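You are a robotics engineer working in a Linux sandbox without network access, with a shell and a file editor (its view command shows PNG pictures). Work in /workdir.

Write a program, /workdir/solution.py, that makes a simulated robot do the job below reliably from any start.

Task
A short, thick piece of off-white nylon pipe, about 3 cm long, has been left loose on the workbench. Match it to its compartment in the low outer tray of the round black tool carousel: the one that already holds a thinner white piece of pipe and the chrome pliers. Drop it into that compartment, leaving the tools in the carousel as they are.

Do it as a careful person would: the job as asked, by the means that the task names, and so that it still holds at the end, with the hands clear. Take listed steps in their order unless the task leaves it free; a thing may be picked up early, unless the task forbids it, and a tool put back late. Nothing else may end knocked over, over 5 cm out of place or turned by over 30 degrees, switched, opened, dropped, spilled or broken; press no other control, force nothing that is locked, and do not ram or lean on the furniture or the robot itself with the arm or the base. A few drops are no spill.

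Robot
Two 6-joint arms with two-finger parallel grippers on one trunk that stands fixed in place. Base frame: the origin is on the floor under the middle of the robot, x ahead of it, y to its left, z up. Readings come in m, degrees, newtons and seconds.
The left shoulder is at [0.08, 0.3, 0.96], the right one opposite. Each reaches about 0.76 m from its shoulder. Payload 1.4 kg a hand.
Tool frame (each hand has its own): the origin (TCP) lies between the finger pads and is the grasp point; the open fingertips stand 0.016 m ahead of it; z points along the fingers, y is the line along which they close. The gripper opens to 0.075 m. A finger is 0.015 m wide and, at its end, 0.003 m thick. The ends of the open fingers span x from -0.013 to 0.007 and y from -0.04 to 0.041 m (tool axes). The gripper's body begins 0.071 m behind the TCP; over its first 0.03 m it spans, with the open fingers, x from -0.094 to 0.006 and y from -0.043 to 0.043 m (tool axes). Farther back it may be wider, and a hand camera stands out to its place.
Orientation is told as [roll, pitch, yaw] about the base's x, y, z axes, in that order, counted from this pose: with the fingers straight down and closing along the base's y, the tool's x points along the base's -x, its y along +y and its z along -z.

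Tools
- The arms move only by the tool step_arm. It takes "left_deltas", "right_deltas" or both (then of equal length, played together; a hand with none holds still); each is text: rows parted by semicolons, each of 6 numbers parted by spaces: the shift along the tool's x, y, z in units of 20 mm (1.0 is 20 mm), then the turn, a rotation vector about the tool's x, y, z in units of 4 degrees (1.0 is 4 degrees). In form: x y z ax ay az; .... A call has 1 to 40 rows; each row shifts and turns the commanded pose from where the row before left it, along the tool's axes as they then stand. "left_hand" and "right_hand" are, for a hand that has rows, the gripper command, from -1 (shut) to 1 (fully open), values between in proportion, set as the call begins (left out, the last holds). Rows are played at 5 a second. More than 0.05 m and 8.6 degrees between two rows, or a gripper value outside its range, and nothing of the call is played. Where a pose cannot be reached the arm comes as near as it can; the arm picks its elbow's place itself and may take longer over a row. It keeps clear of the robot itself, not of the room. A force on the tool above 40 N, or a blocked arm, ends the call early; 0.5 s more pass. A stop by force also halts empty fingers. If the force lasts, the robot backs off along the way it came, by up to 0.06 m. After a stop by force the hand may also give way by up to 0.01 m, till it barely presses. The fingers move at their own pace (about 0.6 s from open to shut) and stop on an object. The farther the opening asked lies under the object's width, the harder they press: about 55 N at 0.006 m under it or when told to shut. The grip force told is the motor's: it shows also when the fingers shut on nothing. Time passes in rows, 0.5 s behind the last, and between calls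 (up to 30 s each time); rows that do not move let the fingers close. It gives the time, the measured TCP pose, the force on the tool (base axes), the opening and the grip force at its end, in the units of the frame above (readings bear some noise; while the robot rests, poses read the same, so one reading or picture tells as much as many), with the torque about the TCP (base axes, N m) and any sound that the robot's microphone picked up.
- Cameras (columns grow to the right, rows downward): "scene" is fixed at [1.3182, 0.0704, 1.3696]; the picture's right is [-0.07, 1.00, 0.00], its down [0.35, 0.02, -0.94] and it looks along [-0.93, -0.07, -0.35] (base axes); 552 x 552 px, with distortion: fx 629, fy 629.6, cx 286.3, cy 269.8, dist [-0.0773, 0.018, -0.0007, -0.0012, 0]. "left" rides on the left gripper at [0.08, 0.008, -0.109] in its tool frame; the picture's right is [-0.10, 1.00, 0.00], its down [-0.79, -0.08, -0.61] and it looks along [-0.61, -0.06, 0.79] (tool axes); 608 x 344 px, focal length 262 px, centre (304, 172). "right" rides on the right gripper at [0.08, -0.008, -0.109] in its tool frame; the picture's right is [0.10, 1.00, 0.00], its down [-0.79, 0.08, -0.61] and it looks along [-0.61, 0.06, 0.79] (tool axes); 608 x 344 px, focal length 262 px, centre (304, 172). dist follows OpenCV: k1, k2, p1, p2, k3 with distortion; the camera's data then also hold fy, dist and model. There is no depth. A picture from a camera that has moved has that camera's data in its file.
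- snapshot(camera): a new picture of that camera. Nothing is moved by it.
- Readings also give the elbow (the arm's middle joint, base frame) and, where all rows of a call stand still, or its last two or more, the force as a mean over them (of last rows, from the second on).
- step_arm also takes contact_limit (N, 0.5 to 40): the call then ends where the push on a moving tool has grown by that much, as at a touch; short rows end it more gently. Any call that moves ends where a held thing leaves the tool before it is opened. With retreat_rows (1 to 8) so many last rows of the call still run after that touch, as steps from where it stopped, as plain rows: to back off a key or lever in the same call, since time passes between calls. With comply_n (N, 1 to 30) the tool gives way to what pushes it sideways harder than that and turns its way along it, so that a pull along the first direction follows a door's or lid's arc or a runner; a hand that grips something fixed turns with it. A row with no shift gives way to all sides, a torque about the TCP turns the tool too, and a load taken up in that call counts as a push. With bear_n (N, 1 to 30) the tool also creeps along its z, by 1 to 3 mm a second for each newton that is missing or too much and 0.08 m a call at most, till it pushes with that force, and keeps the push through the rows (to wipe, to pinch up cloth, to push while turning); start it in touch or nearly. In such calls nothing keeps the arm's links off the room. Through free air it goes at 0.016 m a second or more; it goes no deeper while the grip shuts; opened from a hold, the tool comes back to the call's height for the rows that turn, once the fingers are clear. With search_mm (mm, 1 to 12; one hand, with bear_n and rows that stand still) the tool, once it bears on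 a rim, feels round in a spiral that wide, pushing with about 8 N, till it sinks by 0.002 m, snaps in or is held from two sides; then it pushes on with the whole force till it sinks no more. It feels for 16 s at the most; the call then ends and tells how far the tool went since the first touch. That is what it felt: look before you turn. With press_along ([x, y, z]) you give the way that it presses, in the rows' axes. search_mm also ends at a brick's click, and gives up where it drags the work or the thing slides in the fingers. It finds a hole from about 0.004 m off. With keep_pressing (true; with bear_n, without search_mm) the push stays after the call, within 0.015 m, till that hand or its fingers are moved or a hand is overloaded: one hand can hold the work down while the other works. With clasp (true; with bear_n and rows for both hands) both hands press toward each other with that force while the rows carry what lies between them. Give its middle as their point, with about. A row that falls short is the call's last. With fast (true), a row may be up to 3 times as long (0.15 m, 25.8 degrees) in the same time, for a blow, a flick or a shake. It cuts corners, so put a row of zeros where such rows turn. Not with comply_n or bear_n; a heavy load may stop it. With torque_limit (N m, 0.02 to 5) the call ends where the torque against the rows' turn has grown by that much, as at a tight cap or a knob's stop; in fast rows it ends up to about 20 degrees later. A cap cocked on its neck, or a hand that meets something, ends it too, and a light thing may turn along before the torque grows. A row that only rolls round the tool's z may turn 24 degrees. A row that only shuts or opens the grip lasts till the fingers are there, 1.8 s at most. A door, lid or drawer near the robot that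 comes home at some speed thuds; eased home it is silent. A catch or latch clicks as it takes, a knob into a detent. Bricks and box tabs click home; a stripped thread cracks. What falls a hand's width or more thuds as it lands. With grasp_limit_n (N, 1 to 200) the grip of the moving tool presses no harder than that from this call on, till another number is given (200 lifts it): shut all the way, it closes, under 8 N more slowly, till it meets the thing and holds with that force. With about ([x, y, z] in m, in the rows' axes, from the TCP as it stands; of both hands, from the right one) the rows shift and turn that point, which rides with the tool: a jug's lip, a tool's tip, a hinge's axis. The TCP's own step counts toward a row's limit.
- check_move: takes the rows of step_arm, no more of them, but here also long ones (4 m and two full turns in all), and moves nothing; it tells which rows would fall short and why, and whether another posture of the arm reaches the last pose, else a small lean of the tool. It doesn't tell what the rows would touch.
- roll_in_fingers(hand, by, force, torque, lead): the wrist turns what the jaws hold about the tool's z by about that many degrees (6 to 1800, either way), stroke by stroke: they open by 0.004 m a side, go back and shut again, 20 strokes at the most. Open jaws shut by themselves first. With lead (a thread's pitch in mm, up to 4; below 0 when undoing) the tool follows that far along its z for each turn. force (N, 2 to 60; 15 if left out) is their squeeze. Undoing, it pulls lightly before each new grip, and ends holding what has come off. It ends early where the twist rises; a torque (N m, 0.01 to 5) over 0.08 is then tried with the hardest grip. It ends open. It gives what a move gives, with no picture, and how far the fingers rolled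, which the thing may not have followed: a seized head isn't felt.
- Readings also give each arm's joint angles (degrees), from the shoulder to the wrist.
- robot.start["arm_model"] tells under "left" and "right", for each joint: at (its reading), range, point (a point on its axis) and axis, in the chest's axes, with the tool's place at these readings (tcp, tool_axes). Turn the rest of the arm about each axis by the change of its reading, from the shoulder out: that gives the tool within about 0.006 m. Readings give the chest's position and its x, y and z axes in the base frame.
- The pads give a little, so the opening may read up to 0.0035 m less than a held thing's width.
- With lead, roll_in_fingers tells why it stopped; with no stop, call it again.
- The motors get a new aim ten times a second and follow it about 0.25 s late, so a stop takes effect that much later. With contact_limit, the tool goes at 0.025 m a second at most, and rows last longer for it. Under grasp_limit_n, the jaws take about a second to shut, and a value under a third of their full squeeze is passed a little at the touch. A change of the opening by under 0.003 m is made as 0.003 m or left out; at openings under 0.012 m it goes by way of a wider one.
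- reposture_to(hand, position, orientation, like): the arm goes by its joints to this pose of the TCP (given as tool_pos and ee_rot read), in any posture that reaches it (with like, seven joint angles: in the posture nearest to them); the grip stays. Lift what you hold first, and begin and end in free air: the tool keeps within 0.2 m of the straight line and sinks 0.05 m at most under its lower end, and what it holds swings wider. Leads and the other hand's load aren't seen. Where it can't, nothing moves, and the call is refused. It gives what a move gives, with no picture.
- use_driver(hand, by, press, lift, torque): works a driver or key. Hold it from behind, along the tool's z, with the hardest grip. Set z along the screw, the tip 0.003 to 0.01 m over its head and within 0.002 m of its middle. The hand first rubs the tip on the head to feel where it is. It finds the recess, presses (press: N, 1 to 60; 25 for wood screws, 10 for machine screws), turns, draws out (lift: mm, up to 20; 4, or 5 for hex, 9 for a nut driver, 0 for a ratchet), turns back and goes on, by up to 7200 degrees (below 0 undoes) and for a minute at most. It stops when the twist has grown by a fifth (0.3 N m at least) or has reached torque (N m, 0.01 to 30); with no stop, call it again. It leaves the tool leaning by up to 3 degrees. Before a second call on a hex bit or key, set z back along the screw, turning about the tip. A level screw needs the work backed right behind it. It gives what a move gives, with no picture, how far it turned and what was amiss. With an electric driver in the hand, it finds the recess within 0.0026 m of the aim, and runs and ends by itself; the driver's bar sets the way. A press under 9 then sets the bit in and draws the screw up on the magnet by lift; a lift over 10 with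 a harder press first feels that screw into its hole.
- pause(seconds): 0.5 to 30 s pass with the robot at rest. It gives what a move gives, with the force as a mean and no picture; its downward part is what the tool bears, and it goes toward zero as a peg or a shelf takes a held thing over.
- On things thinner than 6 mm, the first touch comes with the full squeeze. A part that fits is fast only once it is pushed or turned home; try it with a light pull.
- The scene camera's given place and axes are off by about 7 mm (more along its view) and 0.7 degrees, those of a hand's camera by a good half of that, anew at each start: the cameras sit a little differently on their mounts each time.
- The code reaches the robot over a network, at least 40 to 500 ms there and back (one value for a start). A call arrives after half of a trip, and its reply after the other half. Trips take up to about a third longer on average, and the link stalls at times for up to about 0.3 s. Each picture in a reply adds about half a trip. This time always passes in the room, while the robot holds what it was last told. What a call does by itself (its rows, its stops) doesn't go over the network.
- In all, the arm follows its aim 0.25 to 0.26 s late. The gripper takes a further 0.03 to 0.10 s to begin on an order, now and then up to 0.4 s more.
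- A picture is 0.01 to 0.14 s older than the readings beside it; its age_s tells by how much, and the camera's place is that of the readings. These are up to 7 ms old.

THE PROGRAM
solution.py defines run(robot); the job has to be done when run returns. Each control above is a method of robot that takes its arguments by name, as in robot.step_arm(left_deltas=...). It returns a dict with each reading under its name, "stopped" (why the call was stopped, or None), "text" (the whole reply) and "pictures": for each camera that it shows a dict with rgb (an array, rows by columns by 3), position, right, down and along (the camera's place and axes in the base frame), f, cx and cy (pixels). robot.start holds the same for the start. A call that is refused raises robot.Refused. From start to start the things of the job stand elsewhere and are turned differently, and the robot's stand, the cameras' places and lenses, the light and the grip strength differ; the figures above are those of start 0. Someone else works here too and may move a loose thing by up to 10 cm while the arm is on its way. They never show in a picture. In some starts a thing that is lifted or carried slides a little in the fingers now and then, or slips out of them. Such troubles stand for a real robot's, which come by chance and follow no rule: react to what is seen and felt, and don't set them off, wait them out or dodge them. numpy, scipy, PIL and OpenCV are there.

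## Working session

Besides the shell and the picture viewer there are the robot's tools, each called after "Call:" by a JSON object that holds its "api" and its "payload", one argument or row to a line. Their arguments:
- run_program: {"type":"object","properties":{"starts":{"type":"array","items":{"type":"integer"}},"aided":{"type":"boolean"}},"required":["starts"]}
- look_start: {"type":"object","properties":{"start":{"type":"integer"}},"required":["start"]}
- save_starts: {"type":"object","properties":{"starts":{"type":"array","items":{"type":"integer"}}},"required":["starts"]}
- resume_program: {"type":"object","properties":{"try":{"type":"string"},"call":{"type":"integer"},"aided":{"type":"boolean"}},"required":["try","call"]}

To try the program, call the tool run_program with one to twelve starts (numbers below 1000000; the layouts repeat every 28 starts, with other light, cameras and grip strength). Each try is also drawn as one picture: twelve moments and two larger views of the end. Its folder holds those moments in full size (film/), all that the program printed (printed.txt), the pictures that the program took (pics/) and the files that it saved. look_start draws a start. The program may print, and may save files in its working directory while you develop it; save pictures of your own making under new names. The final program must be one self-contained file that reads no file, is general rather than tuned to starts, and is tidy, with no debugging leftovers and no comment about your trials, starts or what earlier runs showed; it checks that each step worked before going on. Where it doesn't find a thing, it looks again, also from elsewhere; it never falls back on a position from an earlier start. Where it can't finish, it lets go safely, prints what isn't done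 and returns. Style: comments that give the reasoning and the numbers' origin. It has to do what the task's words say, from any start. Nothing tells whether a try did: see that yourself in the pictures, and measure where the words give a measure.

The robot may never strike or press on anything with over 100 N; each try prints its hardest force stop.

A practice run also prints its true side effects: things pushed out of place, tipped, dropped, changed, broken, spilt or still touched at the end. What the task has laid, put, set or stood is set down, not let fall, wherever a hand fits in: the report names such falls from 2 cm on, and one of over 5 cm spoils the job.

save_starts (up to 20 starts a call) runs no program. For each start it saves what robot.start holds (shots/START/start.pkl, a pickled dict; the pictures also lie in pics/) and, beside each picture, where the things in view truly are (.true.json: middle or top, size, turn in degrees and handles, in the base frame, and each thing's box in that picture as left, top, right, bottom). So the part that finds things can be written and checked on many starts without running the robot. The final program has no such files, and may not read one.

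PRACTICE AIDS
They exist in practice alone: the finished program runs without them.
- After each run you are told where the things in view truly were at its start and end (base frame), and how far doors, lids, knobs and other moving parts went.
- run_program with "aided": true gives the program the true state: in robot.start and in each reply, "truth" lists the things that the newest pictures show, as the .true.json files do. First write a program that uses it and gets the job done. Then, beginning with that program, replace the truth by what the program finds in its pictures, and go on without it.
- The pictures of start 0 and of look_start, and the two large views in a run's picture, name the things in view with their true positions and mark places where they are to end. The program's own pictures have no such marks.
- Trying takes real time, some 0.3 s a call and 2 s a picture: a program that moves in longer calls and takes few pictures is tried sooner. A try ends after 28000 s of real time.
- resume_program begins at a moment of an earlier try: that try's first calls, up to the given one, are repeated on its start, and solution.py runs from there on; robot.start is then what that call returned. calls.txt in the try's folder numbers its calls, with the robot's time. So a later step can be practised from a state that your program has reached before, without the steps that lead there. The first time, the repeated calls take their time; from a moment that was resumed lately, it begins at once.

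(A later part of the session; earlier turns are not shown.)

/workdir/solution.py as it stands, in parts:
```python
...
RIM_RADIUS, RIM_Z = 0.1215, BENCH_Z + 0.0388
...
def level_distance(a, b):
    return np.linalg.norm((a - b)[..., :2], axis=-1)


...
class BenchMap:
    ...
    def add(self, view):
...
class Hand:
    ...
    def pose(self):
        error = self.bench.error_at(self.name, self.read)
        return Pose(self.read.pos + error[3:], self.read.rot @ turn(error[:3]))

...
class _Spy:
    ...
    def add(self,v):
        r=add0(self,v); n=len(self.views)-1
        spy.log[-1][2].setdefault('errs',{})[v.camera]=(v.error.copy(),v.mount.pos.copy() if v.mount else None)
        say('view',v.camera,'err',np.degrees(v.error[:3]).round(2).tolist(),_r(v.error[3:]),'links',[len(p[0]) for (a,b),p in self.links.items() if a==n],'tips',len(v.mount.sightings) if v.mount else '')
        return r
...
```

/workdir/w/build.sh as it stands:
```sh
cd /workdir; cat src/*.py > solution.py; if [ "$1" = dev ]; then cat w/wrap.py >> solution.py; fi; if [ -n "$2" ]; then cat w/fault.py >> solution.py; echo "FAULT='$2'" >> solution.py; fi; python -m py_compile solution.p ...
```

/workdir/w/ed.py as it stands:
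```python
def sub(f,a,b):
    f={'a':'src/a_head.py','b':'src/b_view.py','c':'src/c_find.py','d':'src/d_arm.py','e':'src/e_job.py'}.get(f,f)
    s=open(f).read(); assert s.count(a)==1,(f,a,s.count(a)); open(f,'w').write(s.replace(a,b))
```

```bash
cd /workdir && cat src/d_arm.py src/e_job.py
```

```text
# ---------------------------------------------------------------- arms

class Arm:
    """An arm's kinematics, to tell beforehand which poses it reaches."""

    def __init__(self, name, start):
        model = start["arm_model"][name]
        chest = Pose(np.array(start["chest position"]), axes_matrix(start["chest axes"]))
        joints = [k for k, axis in enumerate(model["axis"]) if any(axis)]
        self.rest = np.radians(model["at"])[joints]
        self.limits = np.radians(model["range"])[joints].T
        self.points = chest.pos + np.array(model["point"])[joints] @ chest.rot.T
        self.axes = unit(np.array(model["axis"])[joints]) @ chest.rot.T
        self.tool = Pose(chest.pos + chest.rot @ model["tcp"],
                         chest.rot @ axes_matrix(model["tool_axes"]))

    def forward(self, angles):
        """The tool's pose, and a point on each joint's axis with its direction."""
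        rot, shift, points, axes = np.eye(3), np.zeros(3), [], []
        for angle, point, axis in zip(angles - self.rest, self.points, self.axes):
            points.append(rot @ point + shift)
            axes.append(rot @ axis)
            rot = rot @ cv2.Rodrigues(axis * angle)[0]
            shift = points[-1] - rot @ point
        return Pose(rot @ self.tool.pos + shift, rot @ self.tool.rot), np.array(points), axes

    def solve(self, pose, spare=0):
        """The joint angles that come nearest to the pose, by damped least squares, keeping
        `spare` degrees off the joints' limits."""
        weights = np.repeat([1.0, 0.2], 3)   # a radian counts as much as the hand is long
        angles = self.rest
        for _ in range(30):
            tool, points, axes = self.forward(angles)
            miss = np.r_[pose.pos - tool.pos, cv2.Rodrigues(pose.rot @ tool.rot.T)[0][:, 0]]
            if np.linalg.norm(miss * weights) < 1e-5:
                break
            slope = np.hstack([np.cross(axes, tool.pos - points), axes]) * weights
            step = np.linalg.solve(slope @ slope.T + 1e-5 * np.eye(6), slope @ (miss * weights))
            angles = np.clip(angles + step * min(1, 0.4 / np.abs(step).max()),
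                             self.limits[0] + np.radians(spare), self.limits[1] - np.radians(spare))
        return angles

    def error_slopes(self, pose):
        """The tool's turn (in its own axes) and shift by an offset in each joint. The shift
        counts from the rest pose, where the read place is good to a few millimetres."""
        tool, points, axes = self.forward(self.solve(pose))
        shifts = np.cross(axes, tool.pos - points) - np.cross(self.axes, self.tool.pos - self.points)
        return np.hstack([axes @ tool.rot, shifts]).T

    def reaches(self, pose, spare):
        """Whether the pose leaves `spare` degrees to each joint's limit, and twice as many
        millimetres to the arm's full stretch."""
        tool, points, _ = self.forward(self.solve(pose, spare))
        upper, fore, span = np.linalg.norm(points[[2, 3, 3]] - points[[1, 2, 1]], axis=1)
        return (np.allclose(tool.pos, pose.pos, atol=3e-4) and np.allclose(tool.rot, pose.rot, atol=2e-3)
                and span < upper + fore - 0.002 * spare)


class Hand:
    """Moves one hand and takes its pictures. Poses given to it are true ones."""

    def __init__(self, name, robot, bench):
        self.name, self.robot, self.bench = name, robot, bench
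        self.side = 1 if name == "left" else -1
        self.arm = bench.arms[name]
        self.note(robot.start)
        self.command = self.read
        self.mount = Mount(robot.start["pictures"][name], self.read)
        self.held = None     # the pipe in tool axes, while it is in the fingers
        self.parked = True   # out of the other arm's way

    def note(self, reply):
        self.read = Pose(np.array(reply[f"{self.name}_tool_pos"], float),
                         tool_rotation(reply[f"{self.name}_ee_rot"]))
        self.width = reply[f"{self.name}_width"]

    @property
    def pose(self):
        error = self.bench.error_at(self.name, self.read)
        return Pose(self.read.pos + error[3:], self.read.rot @ turn(error[:3]))

    def as_read(self, pose):
        """What the motors will tell when the hand truly is at `pose`."""
        read = pose
        for _ in range(2):
            error = self.bench.error_at(self.name, read)
            read = Pose(pose.pos - error[3:], pose.rot @ turn(-error[:3]))
        return read

    def reaches(self, pose, spare=5):
        return self.arm.reaches(self.as_read(pose), spare)

    def easiest_heading(self, point):
        return heading_of(point - self.arm.points[0])

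    def own_pose(self, x, y, height, lean, inward):
        """A pose that is mirrored between the two hands."""
        return tip_pose(np.array([x, self.side * y, BENCH_Z + height]), lean, -self.side * inward)

    def look(self):
        picture = self.robot.snapshot(camera=self.name)["pictures"][self.name]
        return self.bench.add(View(self.name, picture, self.mount, self.width))

    def play(self, commands, opening=None, **limits):
        """Steps the commanded pose through `commands` and lets the arm come to rest."""
        if opening is not None:
            limits[f"{self.name}_hand"] = 2 * opening / FULL_OPENING - 1
        commands = [self.command, *commands]
        commands += 2 * commands[-1:]
        rows = [np.r_[a.rot.T @ (b.pos - a.pos) / 0.02, np.degrees(rotvec_of(a.rot.T @ b.rot)) / 4]
                for a, b in zip(commands, commands[1:])]
        for first in range(0, len(rows), 40):
            text = "; ".join(" ".join(f"{v:.5f}" for v in row) for row in rows[first:first + 40])
            reply = self.robot.step_arm(**{f"{self.name}_deltas": text}, **limits)
            self.note(reply)
            self.command = commands[min(first + 40, len(rows))]
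            stop = reply["stopped"] or "out of reach" in reply["text"] and "out of reach"
            if stop:
                self.command = self.read   # the robot goes on from where it has stopped
            if self.held and self.width < PIPE_RADIUS:
                self.held = None
                raise Setback("the pipe slipped out of the fingers")
            if stop:
                raise Setback(f"the {self.name} arm was stopped: {stop}")

    def move(self, *stops, opening=None, gently=False):
        """Straight from stop to stop, at 0.1 m/s or, gently, at a quarter of that. Friction
        makes each joint trail against the way it turns, which is up to 1 cm at the fingers,
        so the command leads it by that."""
        path = sweep([self.read, *map(self.as_read, stops)], 0.005 if gently else 0.02)
        angles = np.array([self.arm.solve(pose) for pose in (self.read, *path)])
        ways = np.clip(np.diff(angles, axis=0) / np.radians(0.1), -1, 1)
        self.play([self.arm.forward(led)[0] for led in angles[1:] + ways * JOINT_LAG], opening,
                  **({"contact_limit": TOUCH_LIMIT} if gently else {}))

    def creep(self, pose, within=0.002, at_worst=0.007):
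        """A gentle move, after which the command is nudged on till the hand is there. Not
        so along the arm's reach: a stretched arm answers that by bobbing up and down."""
        self.move(pose, gently=True)
        goal, reach = tip_of(self.as_read(pose)), level(self.easiest_heading(pose.pos))
        for _ in range(4):
            miss = goal - tip_of(self.read)
            miss -= (miss @ reach) * reach
            if not within < np.linalg.norm(miss) < 0.015:   # more is no longer sag or friction
                break
            self.play(2 * [shifted(self.command, 0.7 * miss)], contact_limit=TOUCH_LIMIT)
        if np.linalg.norm(goal - tip_of(self.read)) > at_worst:
            raise Setback(f"the {self.name} hand does not get to its place")

    def set_opening(self, opening):
        self.play(4 * [self.command], opening)


# ---------------------------------------------------------------- the job

def grasp_pose(pipe, lean, heading):
    """The fingertips go half way down a standing pipe, and under a lying one's middle."""
    height = PIPE_LENGTH - GRIP_DEPTH if is_standing(pipe) else PIPE_RADIUS / 2
    return tip_pose(at_height(pipe.centre, BENCH_Z + height), lean, heading)


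def backed_off(pose, up, back):
    """The pose raised, and drawn back against the way that the fingers point."""
    return shifted(pose, up * UP - back * unit(np.cross(pose.rot[:, 1], UP)))


def holding_pose(held, spot, rot):
    """The pose that brings the held pipe's lowest point to `spot`."""
    return Pose(spot + half_height(rot @ held.axis) * UP - rot @ held.centre, rot)


class Job:
    def __init__(self, robot):
        arms = {name: Arm(name, robot.start) for name in ("left", "right")}
        self.robot, self.bench = robot, BenchMap(arms)
        self.hands = [Hand(name, robot, self.bench) for name in arms]
        self.middle = None        # of the tray, at the rim's height
        self.compartment = None
        self.bearing = None       # of the spot in it that the pipe goes to
        self.placing = None       # hand, lean and heading for reaching into the compartment
        self.last_seen = None     # where the pipe was seen or let go last
        self.fresh = []           # views that are newer than anything that moved the pipe

    # -------- getting about

    def room(self, pose, opening):
        """The gap between the hand and the carousel with its tools."""
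        if self.middle is None:
            return np.inf
        points = pose.pos + hand_points(opening) @ pose.rot.T
        radius = level_distance(points, self.middle)
        return min(np.maximum(radius - r, points[:, 2] - top).min() for r, top in CAROUSEL_HULL)

    def travel(self, hand, goal, opening=None):
        """Takes the hand to `goal`, straight or in a bow round the carousel."""
        start, width = hand.pose, max(hand.width, opening or 0)
        needed = min(0.017, self.room(start, width), self.room(goal, width)) - 0.002
        routes = [[]]
        if self.middle is not None:
            between = [blend(start, goal, share) for share in (0.1, 0.5, 0.9)]
            routes += [[shifted(pose, bow * level(heading_of(pose.pos - self.middle)))
                        for pose in between] for bow in (0.03, 0.06, 0.1, 0.15)]
        routes.append([hand.own_pose(0.42, 0.2, 0.08, 35, 20)])   # all joints near mid-range
        for stops in routes:
            if all(self.room(pose, width) >= needed and hand.reaches(pose, spare=1.5)
                   for pose in sweep([start, *stops, goal], 0.02)):
                hand.parked = False
                return hand.move(*stops, goal, opening=opening)
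        raise Setback(f"the {hand.name} hand has no free way")

    def park(self, hand):
        if not hand.parked:
            self.travel(hand, hand.own_pose(0.33, 0.38, 0.16, 18, 0))
            hand.parked = True

    def go_alone(self, hand, goal):
        """Parks the other hand, and takes this one to `goal`, open."""
        self.park(self.hands[hand is self.hands[0]])
        self.travel(hand, goal, FULL_OPENING)

    def look_at(self, target, heading):
        """A picture of `target` from about `heading`, as near and steep as a hand gets."""
        options = []
        for hand, swing, lean, distance in product(self.hands, range(-30, 31, 10), range(15, 50, 5),
                                                   np.arange(0.23, 0.4, 0.02)):
            rot = tool_rotation([0, -lean, heading + swing])
            # The camera sees past the fingers from 4 to 28 degrees ahead of their direction.
            sight = tool_rotation([0, -lean - 17, heading + swing])[:, 2]
            pose = Pose(target - distance * sight - rot @ hand.mount.pos, rot)
            awkward = abs(wrap(heading + swing - hand.easiest_heading(target)))
            options.append((distance / 0.06 + lean / 12 + abs(swing) / 15 + awkward / 40, hand, pose))
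        for _, hand, pose in sorted(options, key=lambda option: option[0]):
            if (tip_of(pose)[2] > BENCH_Z + 0.06 and self.room(pose, FULL_OPENING) > 0.02
                    and hand.reaches(pose)):
                self.go_alone(hand, pose)
                self.fresh.append(hand.look())
                return self.fresh[-1]
        return None

    # -------- the carousel

    def raise_hands(self):
        """Lifts the hands off the bench. On the way their cameras have the fingertips
        before bare wood, and are tied to the scene camera."""
        pictures = self.robot.start["pictures"]
        self.bench.add(View("scene", pictures["scene"]))
        for hand in self.hands:
            self.bench.add(View(hand.name, pictures[hand.name], hand.mount, hand.width))
        for hand in self.hands:
            hand.move(shifted(hand.pose, 0.04 * UP), hand.own_pose(0.43, 0.29, 0.07, 8, 0),
                      opening=FULL_OPENING)
            self.fresh.append(hand.look())

    def survey(self, inward):
        """Pictures of the bench from high up, with both hands turned `inward`."""
        for hand in sorted(self.hands, key=lambda hand: hand.parked):
            self.travel(hand, hand.own_pose(0.4, 0.24, 0.18, 22, inward), FULL_OPENING)
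        self.fresh += [hand.look() for hand in self.hands]
        return self.fresh[-2:]

    def scene_view(self):
        picture = self.robot.snapshot(camera="scene")["pictures"]["scene"]
        return self.bench.add(View("scene", picture))

    def locate_carousel(self):
        views = []
        for inward in (25, 0, 45):
            views += self.survey(inward)
            middle = find_carousel([*views, self.scene_view()])
            if middle is not None:
                return middle
        raise Failure("the carousel is not in sight")

    def match_compartment(self):
        """Looks into the tray from one side after another till the compartment is known."""
        self.middle = self.locate_carousel()
        looks = []
        for swing in (40, 15, -25, 70, -60):
            heading = heading_of(self.middle) + swing
            view = self.look_at(self.middle - DROP_RADIUS * level(heading), heading)
            middle = view and fit_rim(view, self.middle, 0.02)
            if middle is not None:
                self.middle = middle
                looks.append((view, middle))
                compartment = len(looks) > 1 and find_compartment(looks)
                if compartment:
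                    return self.plan_placing(compartment)
        raise Failure("no compartment shows both the thin pipe and the pliers")

    def plan_placing(self, compartment):
        """Picks the emptiest spot of the compartment, and the way to reach in there."""
        bounds = np.array([*compartment, compartment.first + SECTOR])
        bearings = compartment.first + np.arange(SECTOR)
        # The thin pipe gets the wider berth, out of the thick one's reach should that topple.
        gaps = np.abs(wrap(bearings[:, None] - bounds)) / [1, 1.5, 1.5, 1]
        self.bearing = bearings[gaps.min(1).argmax()]
        tip = self.middle + DROP_RADIUS * level(self.bearing)
        for swing, lean, hand in product((0, -7, 7, -14, 14), (PLACE_LEAN, PLACE_LEAN + 4),
                                         self.hands[::1 if tip[1] > self.middle[1] else -1]):
            heading = self.bearing + 180 + swing
            if all(hand.reaches(tip_pose(tip + up * UP, lean, heading), 3) for up in (-0.01, 0.03)):
                self.compartment, self.placing = compartment, (hand, lean, heading)
                return
        raise Failure("no hand reaches into the compartment")

    # -------- taking the pipe

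    def search(self):
        """Yields batches of views to find the pipe in: those at hand, then ever new ones."""
        yield self.fresh
        if self.last_seen is not None:
            hand = min(self.hands, key=lambda hand: level_distance(hand.read.pos, self.last_seen))
            yield [self.look_at(self.last_seen, hand.easiest_heading(self.last_seen))]
        yield self.survey(25)
        for bearing in (180, 135, 225, 95, 265):
            place = at_height(self.middle + 0.18 * level(bearing), BENCH_Z)
            yield [self.look_at(place, 0.4 * (bearing - 180))]
        yield [self.scene_view()]

    def sight_pipe(self):
        """Brings a hand over the pipe, and returns its grasp and the pipe as seen from there."""
        in_vain = []

        def promise(pipe):
            """Other things pass more easily for a lying pipe than for a standing one."""
            visits = sum(level_distance(pipe.centre, place) < 0.02 for place in in_vain)
            return pipe.score - 0.15 * visits + 0.1 * is_standing(pipe)

        for views in self.search():
            seen = [pipe for view in views if view for pipe in find_pipes(view, self.middle)
                    if min(pipe.score, promise(pipe)) > LIKENESS]
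            if seen:
                pipe = max(seen, key=promise)
                found = self.hover_over(pipe)
                if found:
                    return found
                in_vain.append(pipe.centre)
        raise Failure("the pipe is nowhere to be seen within reach")

    def plan_grasp(self, pipe):
        """Hand, lean and heading to take the pipe with, or None. Best is a grasp that can
        go straight on to the compartment, over bare wood and 2 cm off the carousel."""
        leans = (20, 30, 40, GRASP_LEAN, PLACE_LEAN) if is_standing(pipe) else (20, 35, GRASP_LEAN)
        options = []
        for hand, swing, lean in product(self.hands, range(-75, 76, 5), leans):
            heading = hand.easiest_heading(pipe.centre) + swing
            pose = grasp_pose(pipe, lean, heading)
            # A lying pipe is taken by its sides or by its ends.
            skew = 0 if is_standing(pipe) else (heading - heading_of(pipe.axis) + 45) % 90 - 45
            room = self.room(pose, GRASP_OPENING)
            if room > 0 and abs(skew) < 20:
                bare = self.bench.bare_share(pose.pos + hand_points(GRASP_OPENING) @ pose.rot.T)
                cost = (3 * (not self.can_place(hand, lean)) + max(0, 0.02 - room) / 0.003
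                        + 4 * (1 - bare) + abs(swing) / 30 + abs(skew) / 5 + abs(lean - 45) / 30
                        + 4 * (lean > GRASP_LEAN))   # only for its longer reach
                options.append((cost, hand, lean, heading, pose))
        options.sort(key=lambda option: option[0])
        for spare, (_, hand, lean, heading, pose) in product((6, 2), options):
            if hand.reaches(pose, spare) and hand.reaches(backed_off(pose, *HOVER), spare):
                return hand, lean, heading
        return None

    def can_place(self, hand, lean):
        return hand is self.placing[0] and lean >= GRASP_LEAN

    def hover_over(self, pipe):
        """Goes to look at the pipe from just above its grasp, and follows it if it has been
        moved meanwhile. None if it isn't there."""
        for _ in range(4):
            grasp = self.plan_grasp(pipe)
            if grasp is None:
                return None
            hand, lean, heading = grasp
            self.last_seen = pipe.centre
            self.go_alone(hand, backed_off(grasp_pose(pipe, lean, heading), *HOVER))
            near = [seen for seen in find_pipes(hand.look(), self.middle)
                    if seen.score > LIKENESS and level_distance(seen.centre, pipe.centre) < 0.13]
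            if not near:
                return None
            if is_same(near[0], pipe):
                return grasp, near[0]
            pipe = near[0]
        return None

    def pick_up(self):
        """Returns the hand that holds the pipe just off the bench, and its lean."""
        (hand, lean, heading), pipe = self.sight_pipe()
        self.fresh = []
        above = backed_off(grasp_pose(pipe, lean, heading), 0.03, 0)
        hand.move(above, opening=GRASP_OPENING)
        pipe = refit_pipe(hand.look(), pipe)
        if pipe.score < 0.6:
            raise Setback("the pipe is no longer under the hand")
        hand.creep(grasp_pose(pipe, lean, heading))
        hand.set_opening(0)
        if not 2 * PIPE_RADIUS - 0.005 < hand.width < PIPE_LENGTH + 0.002:
            raise Setback("the fingers missed the pipe")
        pose = hand.pose
        centre = pose.rot.T @ (pipe.centre - pose.pos) * [1, 0, 1]   # the fingers centre it
        hand.held = Pipe(centre, pose.rot.T @ pipe.axis, pipe.score)
        hand.creep(backed_off(pose, CARRY_HEIGHT + 0.003, 0.005), within=0.007, at_worst=0.015)
        return hand, lean

    # -------- putting it down

    def release(self, hand):
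        """Opens by 7 mm a side, which keeps the fingers off the thin pipe and the divider."""
        hand.held, width = None, hand.width
        hand.set_opening(width + 0.014)
        if hand.width < width + 0.007:
            raise Setback("the fingers did not open")

    def set_down(self, hand, spot, rot):
        pose = holding_pose(hand.held, at_height(spot, BENCH_Z + 0.001), rot)
        self.travel(hand, shifted(pose, CARRY_HEIGHT * UP))
        hand.creep(pose, at_worst=EARLY_LANDING)
        self.release(hand)

    def hand_over(self, hand, lean):
        """Stands the pipe on bare wood before the carousel, where both hands get at it."""
        for bearing, radius in product((180, 165, 195), (0.22, 0.26)):
            spot = at_height(self.middle + radius * level(bearing), BENCH_Z)
            rot = tool_rotation([0, -lean, hand.easiest_heading(spot)])
            if (self.bench.bare_share(level_grid(spot, 0.04, 0.01)) > 0.9
                    and hand.reaches(holding_pose(hand.held, spot, rot))):
                return self.set_down(hand, spot, rot)
        raise Failure("there is no free spot to hand the pipe over")

    def deliver(self, hand):
        """Carries the pipe to the tray, lifts it over the rim and lowers it in."""
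        _, lean, heading = self.placing
        rot = tool_rotation([0, -lean, heading])

        def pose_for(z, back):
            spot = at_height(self.middle + DROP_RADIUS * level(self.bearing), z)
            return backed_off(holding_pose(hand.held, spot, rot), 0, back)

        over_rim = RIM_Z + 0.012
        self.travel(hand, pose_for(BENCH_Z + CARRY_HEIGHT + 0.003, 0.07))
        hand.creep(pose_for(over_rim, 0.06), 0.004)

        view = hand.look()
        middle = fit_rim(view, self.middle, 0.012)
        if middle is None or level_distance(middle, self.middle) > 0.008:
            self.compartment = None
            raise Setback("the carousel is not where it was")
        self.middle = (self.middle + middle) / 2   # this view is nearer, but flatter
        hand.held = fit_held(view, hand.held)
        if hand.pose.pos[2] < pose_for(over_rim, 0).pos[2] - 0.004:
            hand.creep(pose_for(over_rim, 0.06), 0.004)
        hand.creep(pose_for(over_rim, 0), 0.004)

        pose = pose_for(FLOOR_Z + 0.001, 0)
        # The fingers' lower edge slopes up over the rim, and is to stay 4 mm above it.
        inside = RIM_RADIUS - 0.003 - level_distance(tip_of(pose), self.middle)
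        lowest = RIM_Z + 0.004 - inside / np.tan(np.radians(lean))
        hand.creep(shifted(pose, max(0, lowest - tip_of(pose)[2]) * UP), at_worst=EARLY_LANDING)
        self.release(hand)

    def withdraw(self, hand):
        """Lifts a hand that is down at work straight off its place, then draws it back."""
        pose = hand.pose
        if tip_of(pose)[2] < BENCH_Z + 0.07 or self.room(pose, hand.width) < 0.005:
            self.last_seen = at_height(tip_of(pose), BENCH_Z)
            hand.move(backed_off(pose, 0.04 if hand.held else 0.025, 0.003), gently=True)
            hand.move(backed_off(pose, 0.065, 0.07))

    def clear_hands(self):
        """Gets the hands empty and off the work, whatever has happened before."""
        for hand in self.hands:
            if not hand.parked:
                self.withdraw(hand)
            if hand.held:
                self.set_down(hand, tip_of(hand.pose), hand.pose.rot)
                self.withdraw(hand)

    def is_delivered(self):
        """Whether the pipe, if it was let go at the tray, shows in its compartment."""
        if self.last_seen is None or level_distance(self.last_seen, self.middle) > RIM_RADIUS + 0.02:
            return False
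        for swing in (0, -35, 35):
            view = self.look_at(self.middle + DROP_RADIUS * level(self.bearing),
                                self.bearing + 180 + swing)
            if view and shows_in_tray(view, self.middle, self.compartment):
                return True
        return False

    def do(self):
        self.raise_hands()
        for _ in range(ATTEMPTS):
            try:
                self.clear_hands()
                if self.compartment is None:
                    self.match_compartment()
                if self.is_delivered():
                    return
                hand, lean = self.pick_up()
                if self.can_place(hand, lean):
                    self.deliver(hand)
                else:
                    self.hand_over(hand, lean)
            except (Setback, self.robot.Refused) as setback:
                print(f"Trying again: {setback}.")
        raise Failure("too much has gone wrong")


def run(robot):
    job = Job(robot)
    try:
        job.do()
        print("Done: the thick pipe is in the compartment with the thin pipe and the pliers.")
    except (Failure, robot.Refused) as failure:
        print(f"Not done: the thick pipe does not show in its compartment; {failure}.")
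    try:
        job.clear_hands()
        for hand in job.hands:
            job.park(hand)
    except (Failure, robot.Refused) as failure:
        print(f"The hands are not parked: {failure}.")
```

```bash
cd /workdir && sh w/build.sh && awk 'length>100{print FILENAME": "FNR": "length": "$0}' src/*.py; python -m pyflakes solution.py 2>&1 | head; python - <<'E'
import ast,re,collections
s=open('/workdir/solution.py').read()
t=ast.parse(s)
names=set()
for n in ast.walk(t):
    if isinstance(n,(ast.FunctionDef,ast.ClassDef)): names.add(n.name)
    if isinstance(n,ast.Name) and isinstance(n.ctx,ast.Store): names.add(n.id)
    if isinstance(n,ast.Attribute) and isinstance(n.ctx,ast.Store): names.add(n.attr)
    if isinstance(n,ast.arg): names.add(n.arg)
for k in sorted(names):
    if len(re.findall(r'\b'+k+r'\b',s))<2: print('unused',k)
E
grep -n -i "truth\|start [0-9]\|trial\|debug\|open(" solution.py
```

```text
1242 solution.py
src/d_arm.py: 47: 101:         shifts = np.cross(axes, tool.pos - points) - np.cross(self.axes, self.tool.pos - self.points)
src/d_arm.py: 55: 105:         return (np.allclose(tool.pos, pose.pos, atol=3e-4) and np.allclose(tool.rot, pose.rot, atol=2e-3)
src/e_job.py: 78: 102:             options.append((distance / 0.06 + lean / 12 + abs(swing) / 15 + awkward / 40, hand, pose))
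src/e_job.py: 326: 101:         if self.last_seen is None or level_distance(self.last_seen, self.middle) > RIM_RADIUS + 0.02:
python3.13: No module named pyflakes
unused run
```

```bash
cd /workdir && cat w/ed.py && python - <<'E'
exec(open('w/ed.py').read())
sub('d','''        shifts = np.cross(axes, tool.pos - points) - np.cross(self.axes, self.tool.pos - self.points)
        return np.hstack([axes @ tool.rot, shifts]).T
''','''        at_rest = np.cross(self.axes, self.tool.pos - self.points)
        return np.hstack([axes @ tool.rot, np.cross(axes, tool.pos - points) - at_rest]).T
''')
sub('d','''        return (np.allclose(tool.pos, pose.pos, atol=3e-4) and np.allclose(tool.rot, pose.rot, atol=2e-3)
                and span < upper + fore - 0.002 * spare)
''','''        return (span < upper + fore - 0.002 * spare and np.allclose(tool.pos, pose.pos, atol=3e-4)
                and np.allclose(tool.rot, pose.rot, atol=2e-3))
''')
sub('e','''            options.append((distance / 0.06 + lean / 12 + abs(swing) / 15 + awkward / 40, hand, pose))
''','''            cost = distance / 0.06 + lean / 12 + abs(swing) / 15 + awkward / 40
            options.append((cost, hand, pose))
''')
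sub('e','''        if self.last_seen is None or level_distance(self.last_seen, self.middle) > RIM_RADIUS + 0.02:
            return False
''','''        if (self.last_seen is None
                or level_distance(self.last_seen, self.middle) > RIM_RADIUS + 0.02):
            return False
''')
E
sh w/build.sh; awk 'length>100' solution.py; tail -5 solution.py
```

```text
def sub(f,a,b):
    f={'a':'src/a_head.py','b':'src/b_view.py','c':'src/c_find.py','d':'src/d_arm.py','e':'src/e_job.py'}.get(f,f)
    s=open(f).read(); assert s.count(a)==1,(f,a,s.count(a)); open(f,'w').write(s.replace(a,b))
1244 solution.py
        job.clear_hands()
        for hand in job.hands:
            job.park(hand)
    except (Failure, robot.Refused) as failure:
        print(f"The hands are not parked: {failure}.")
```

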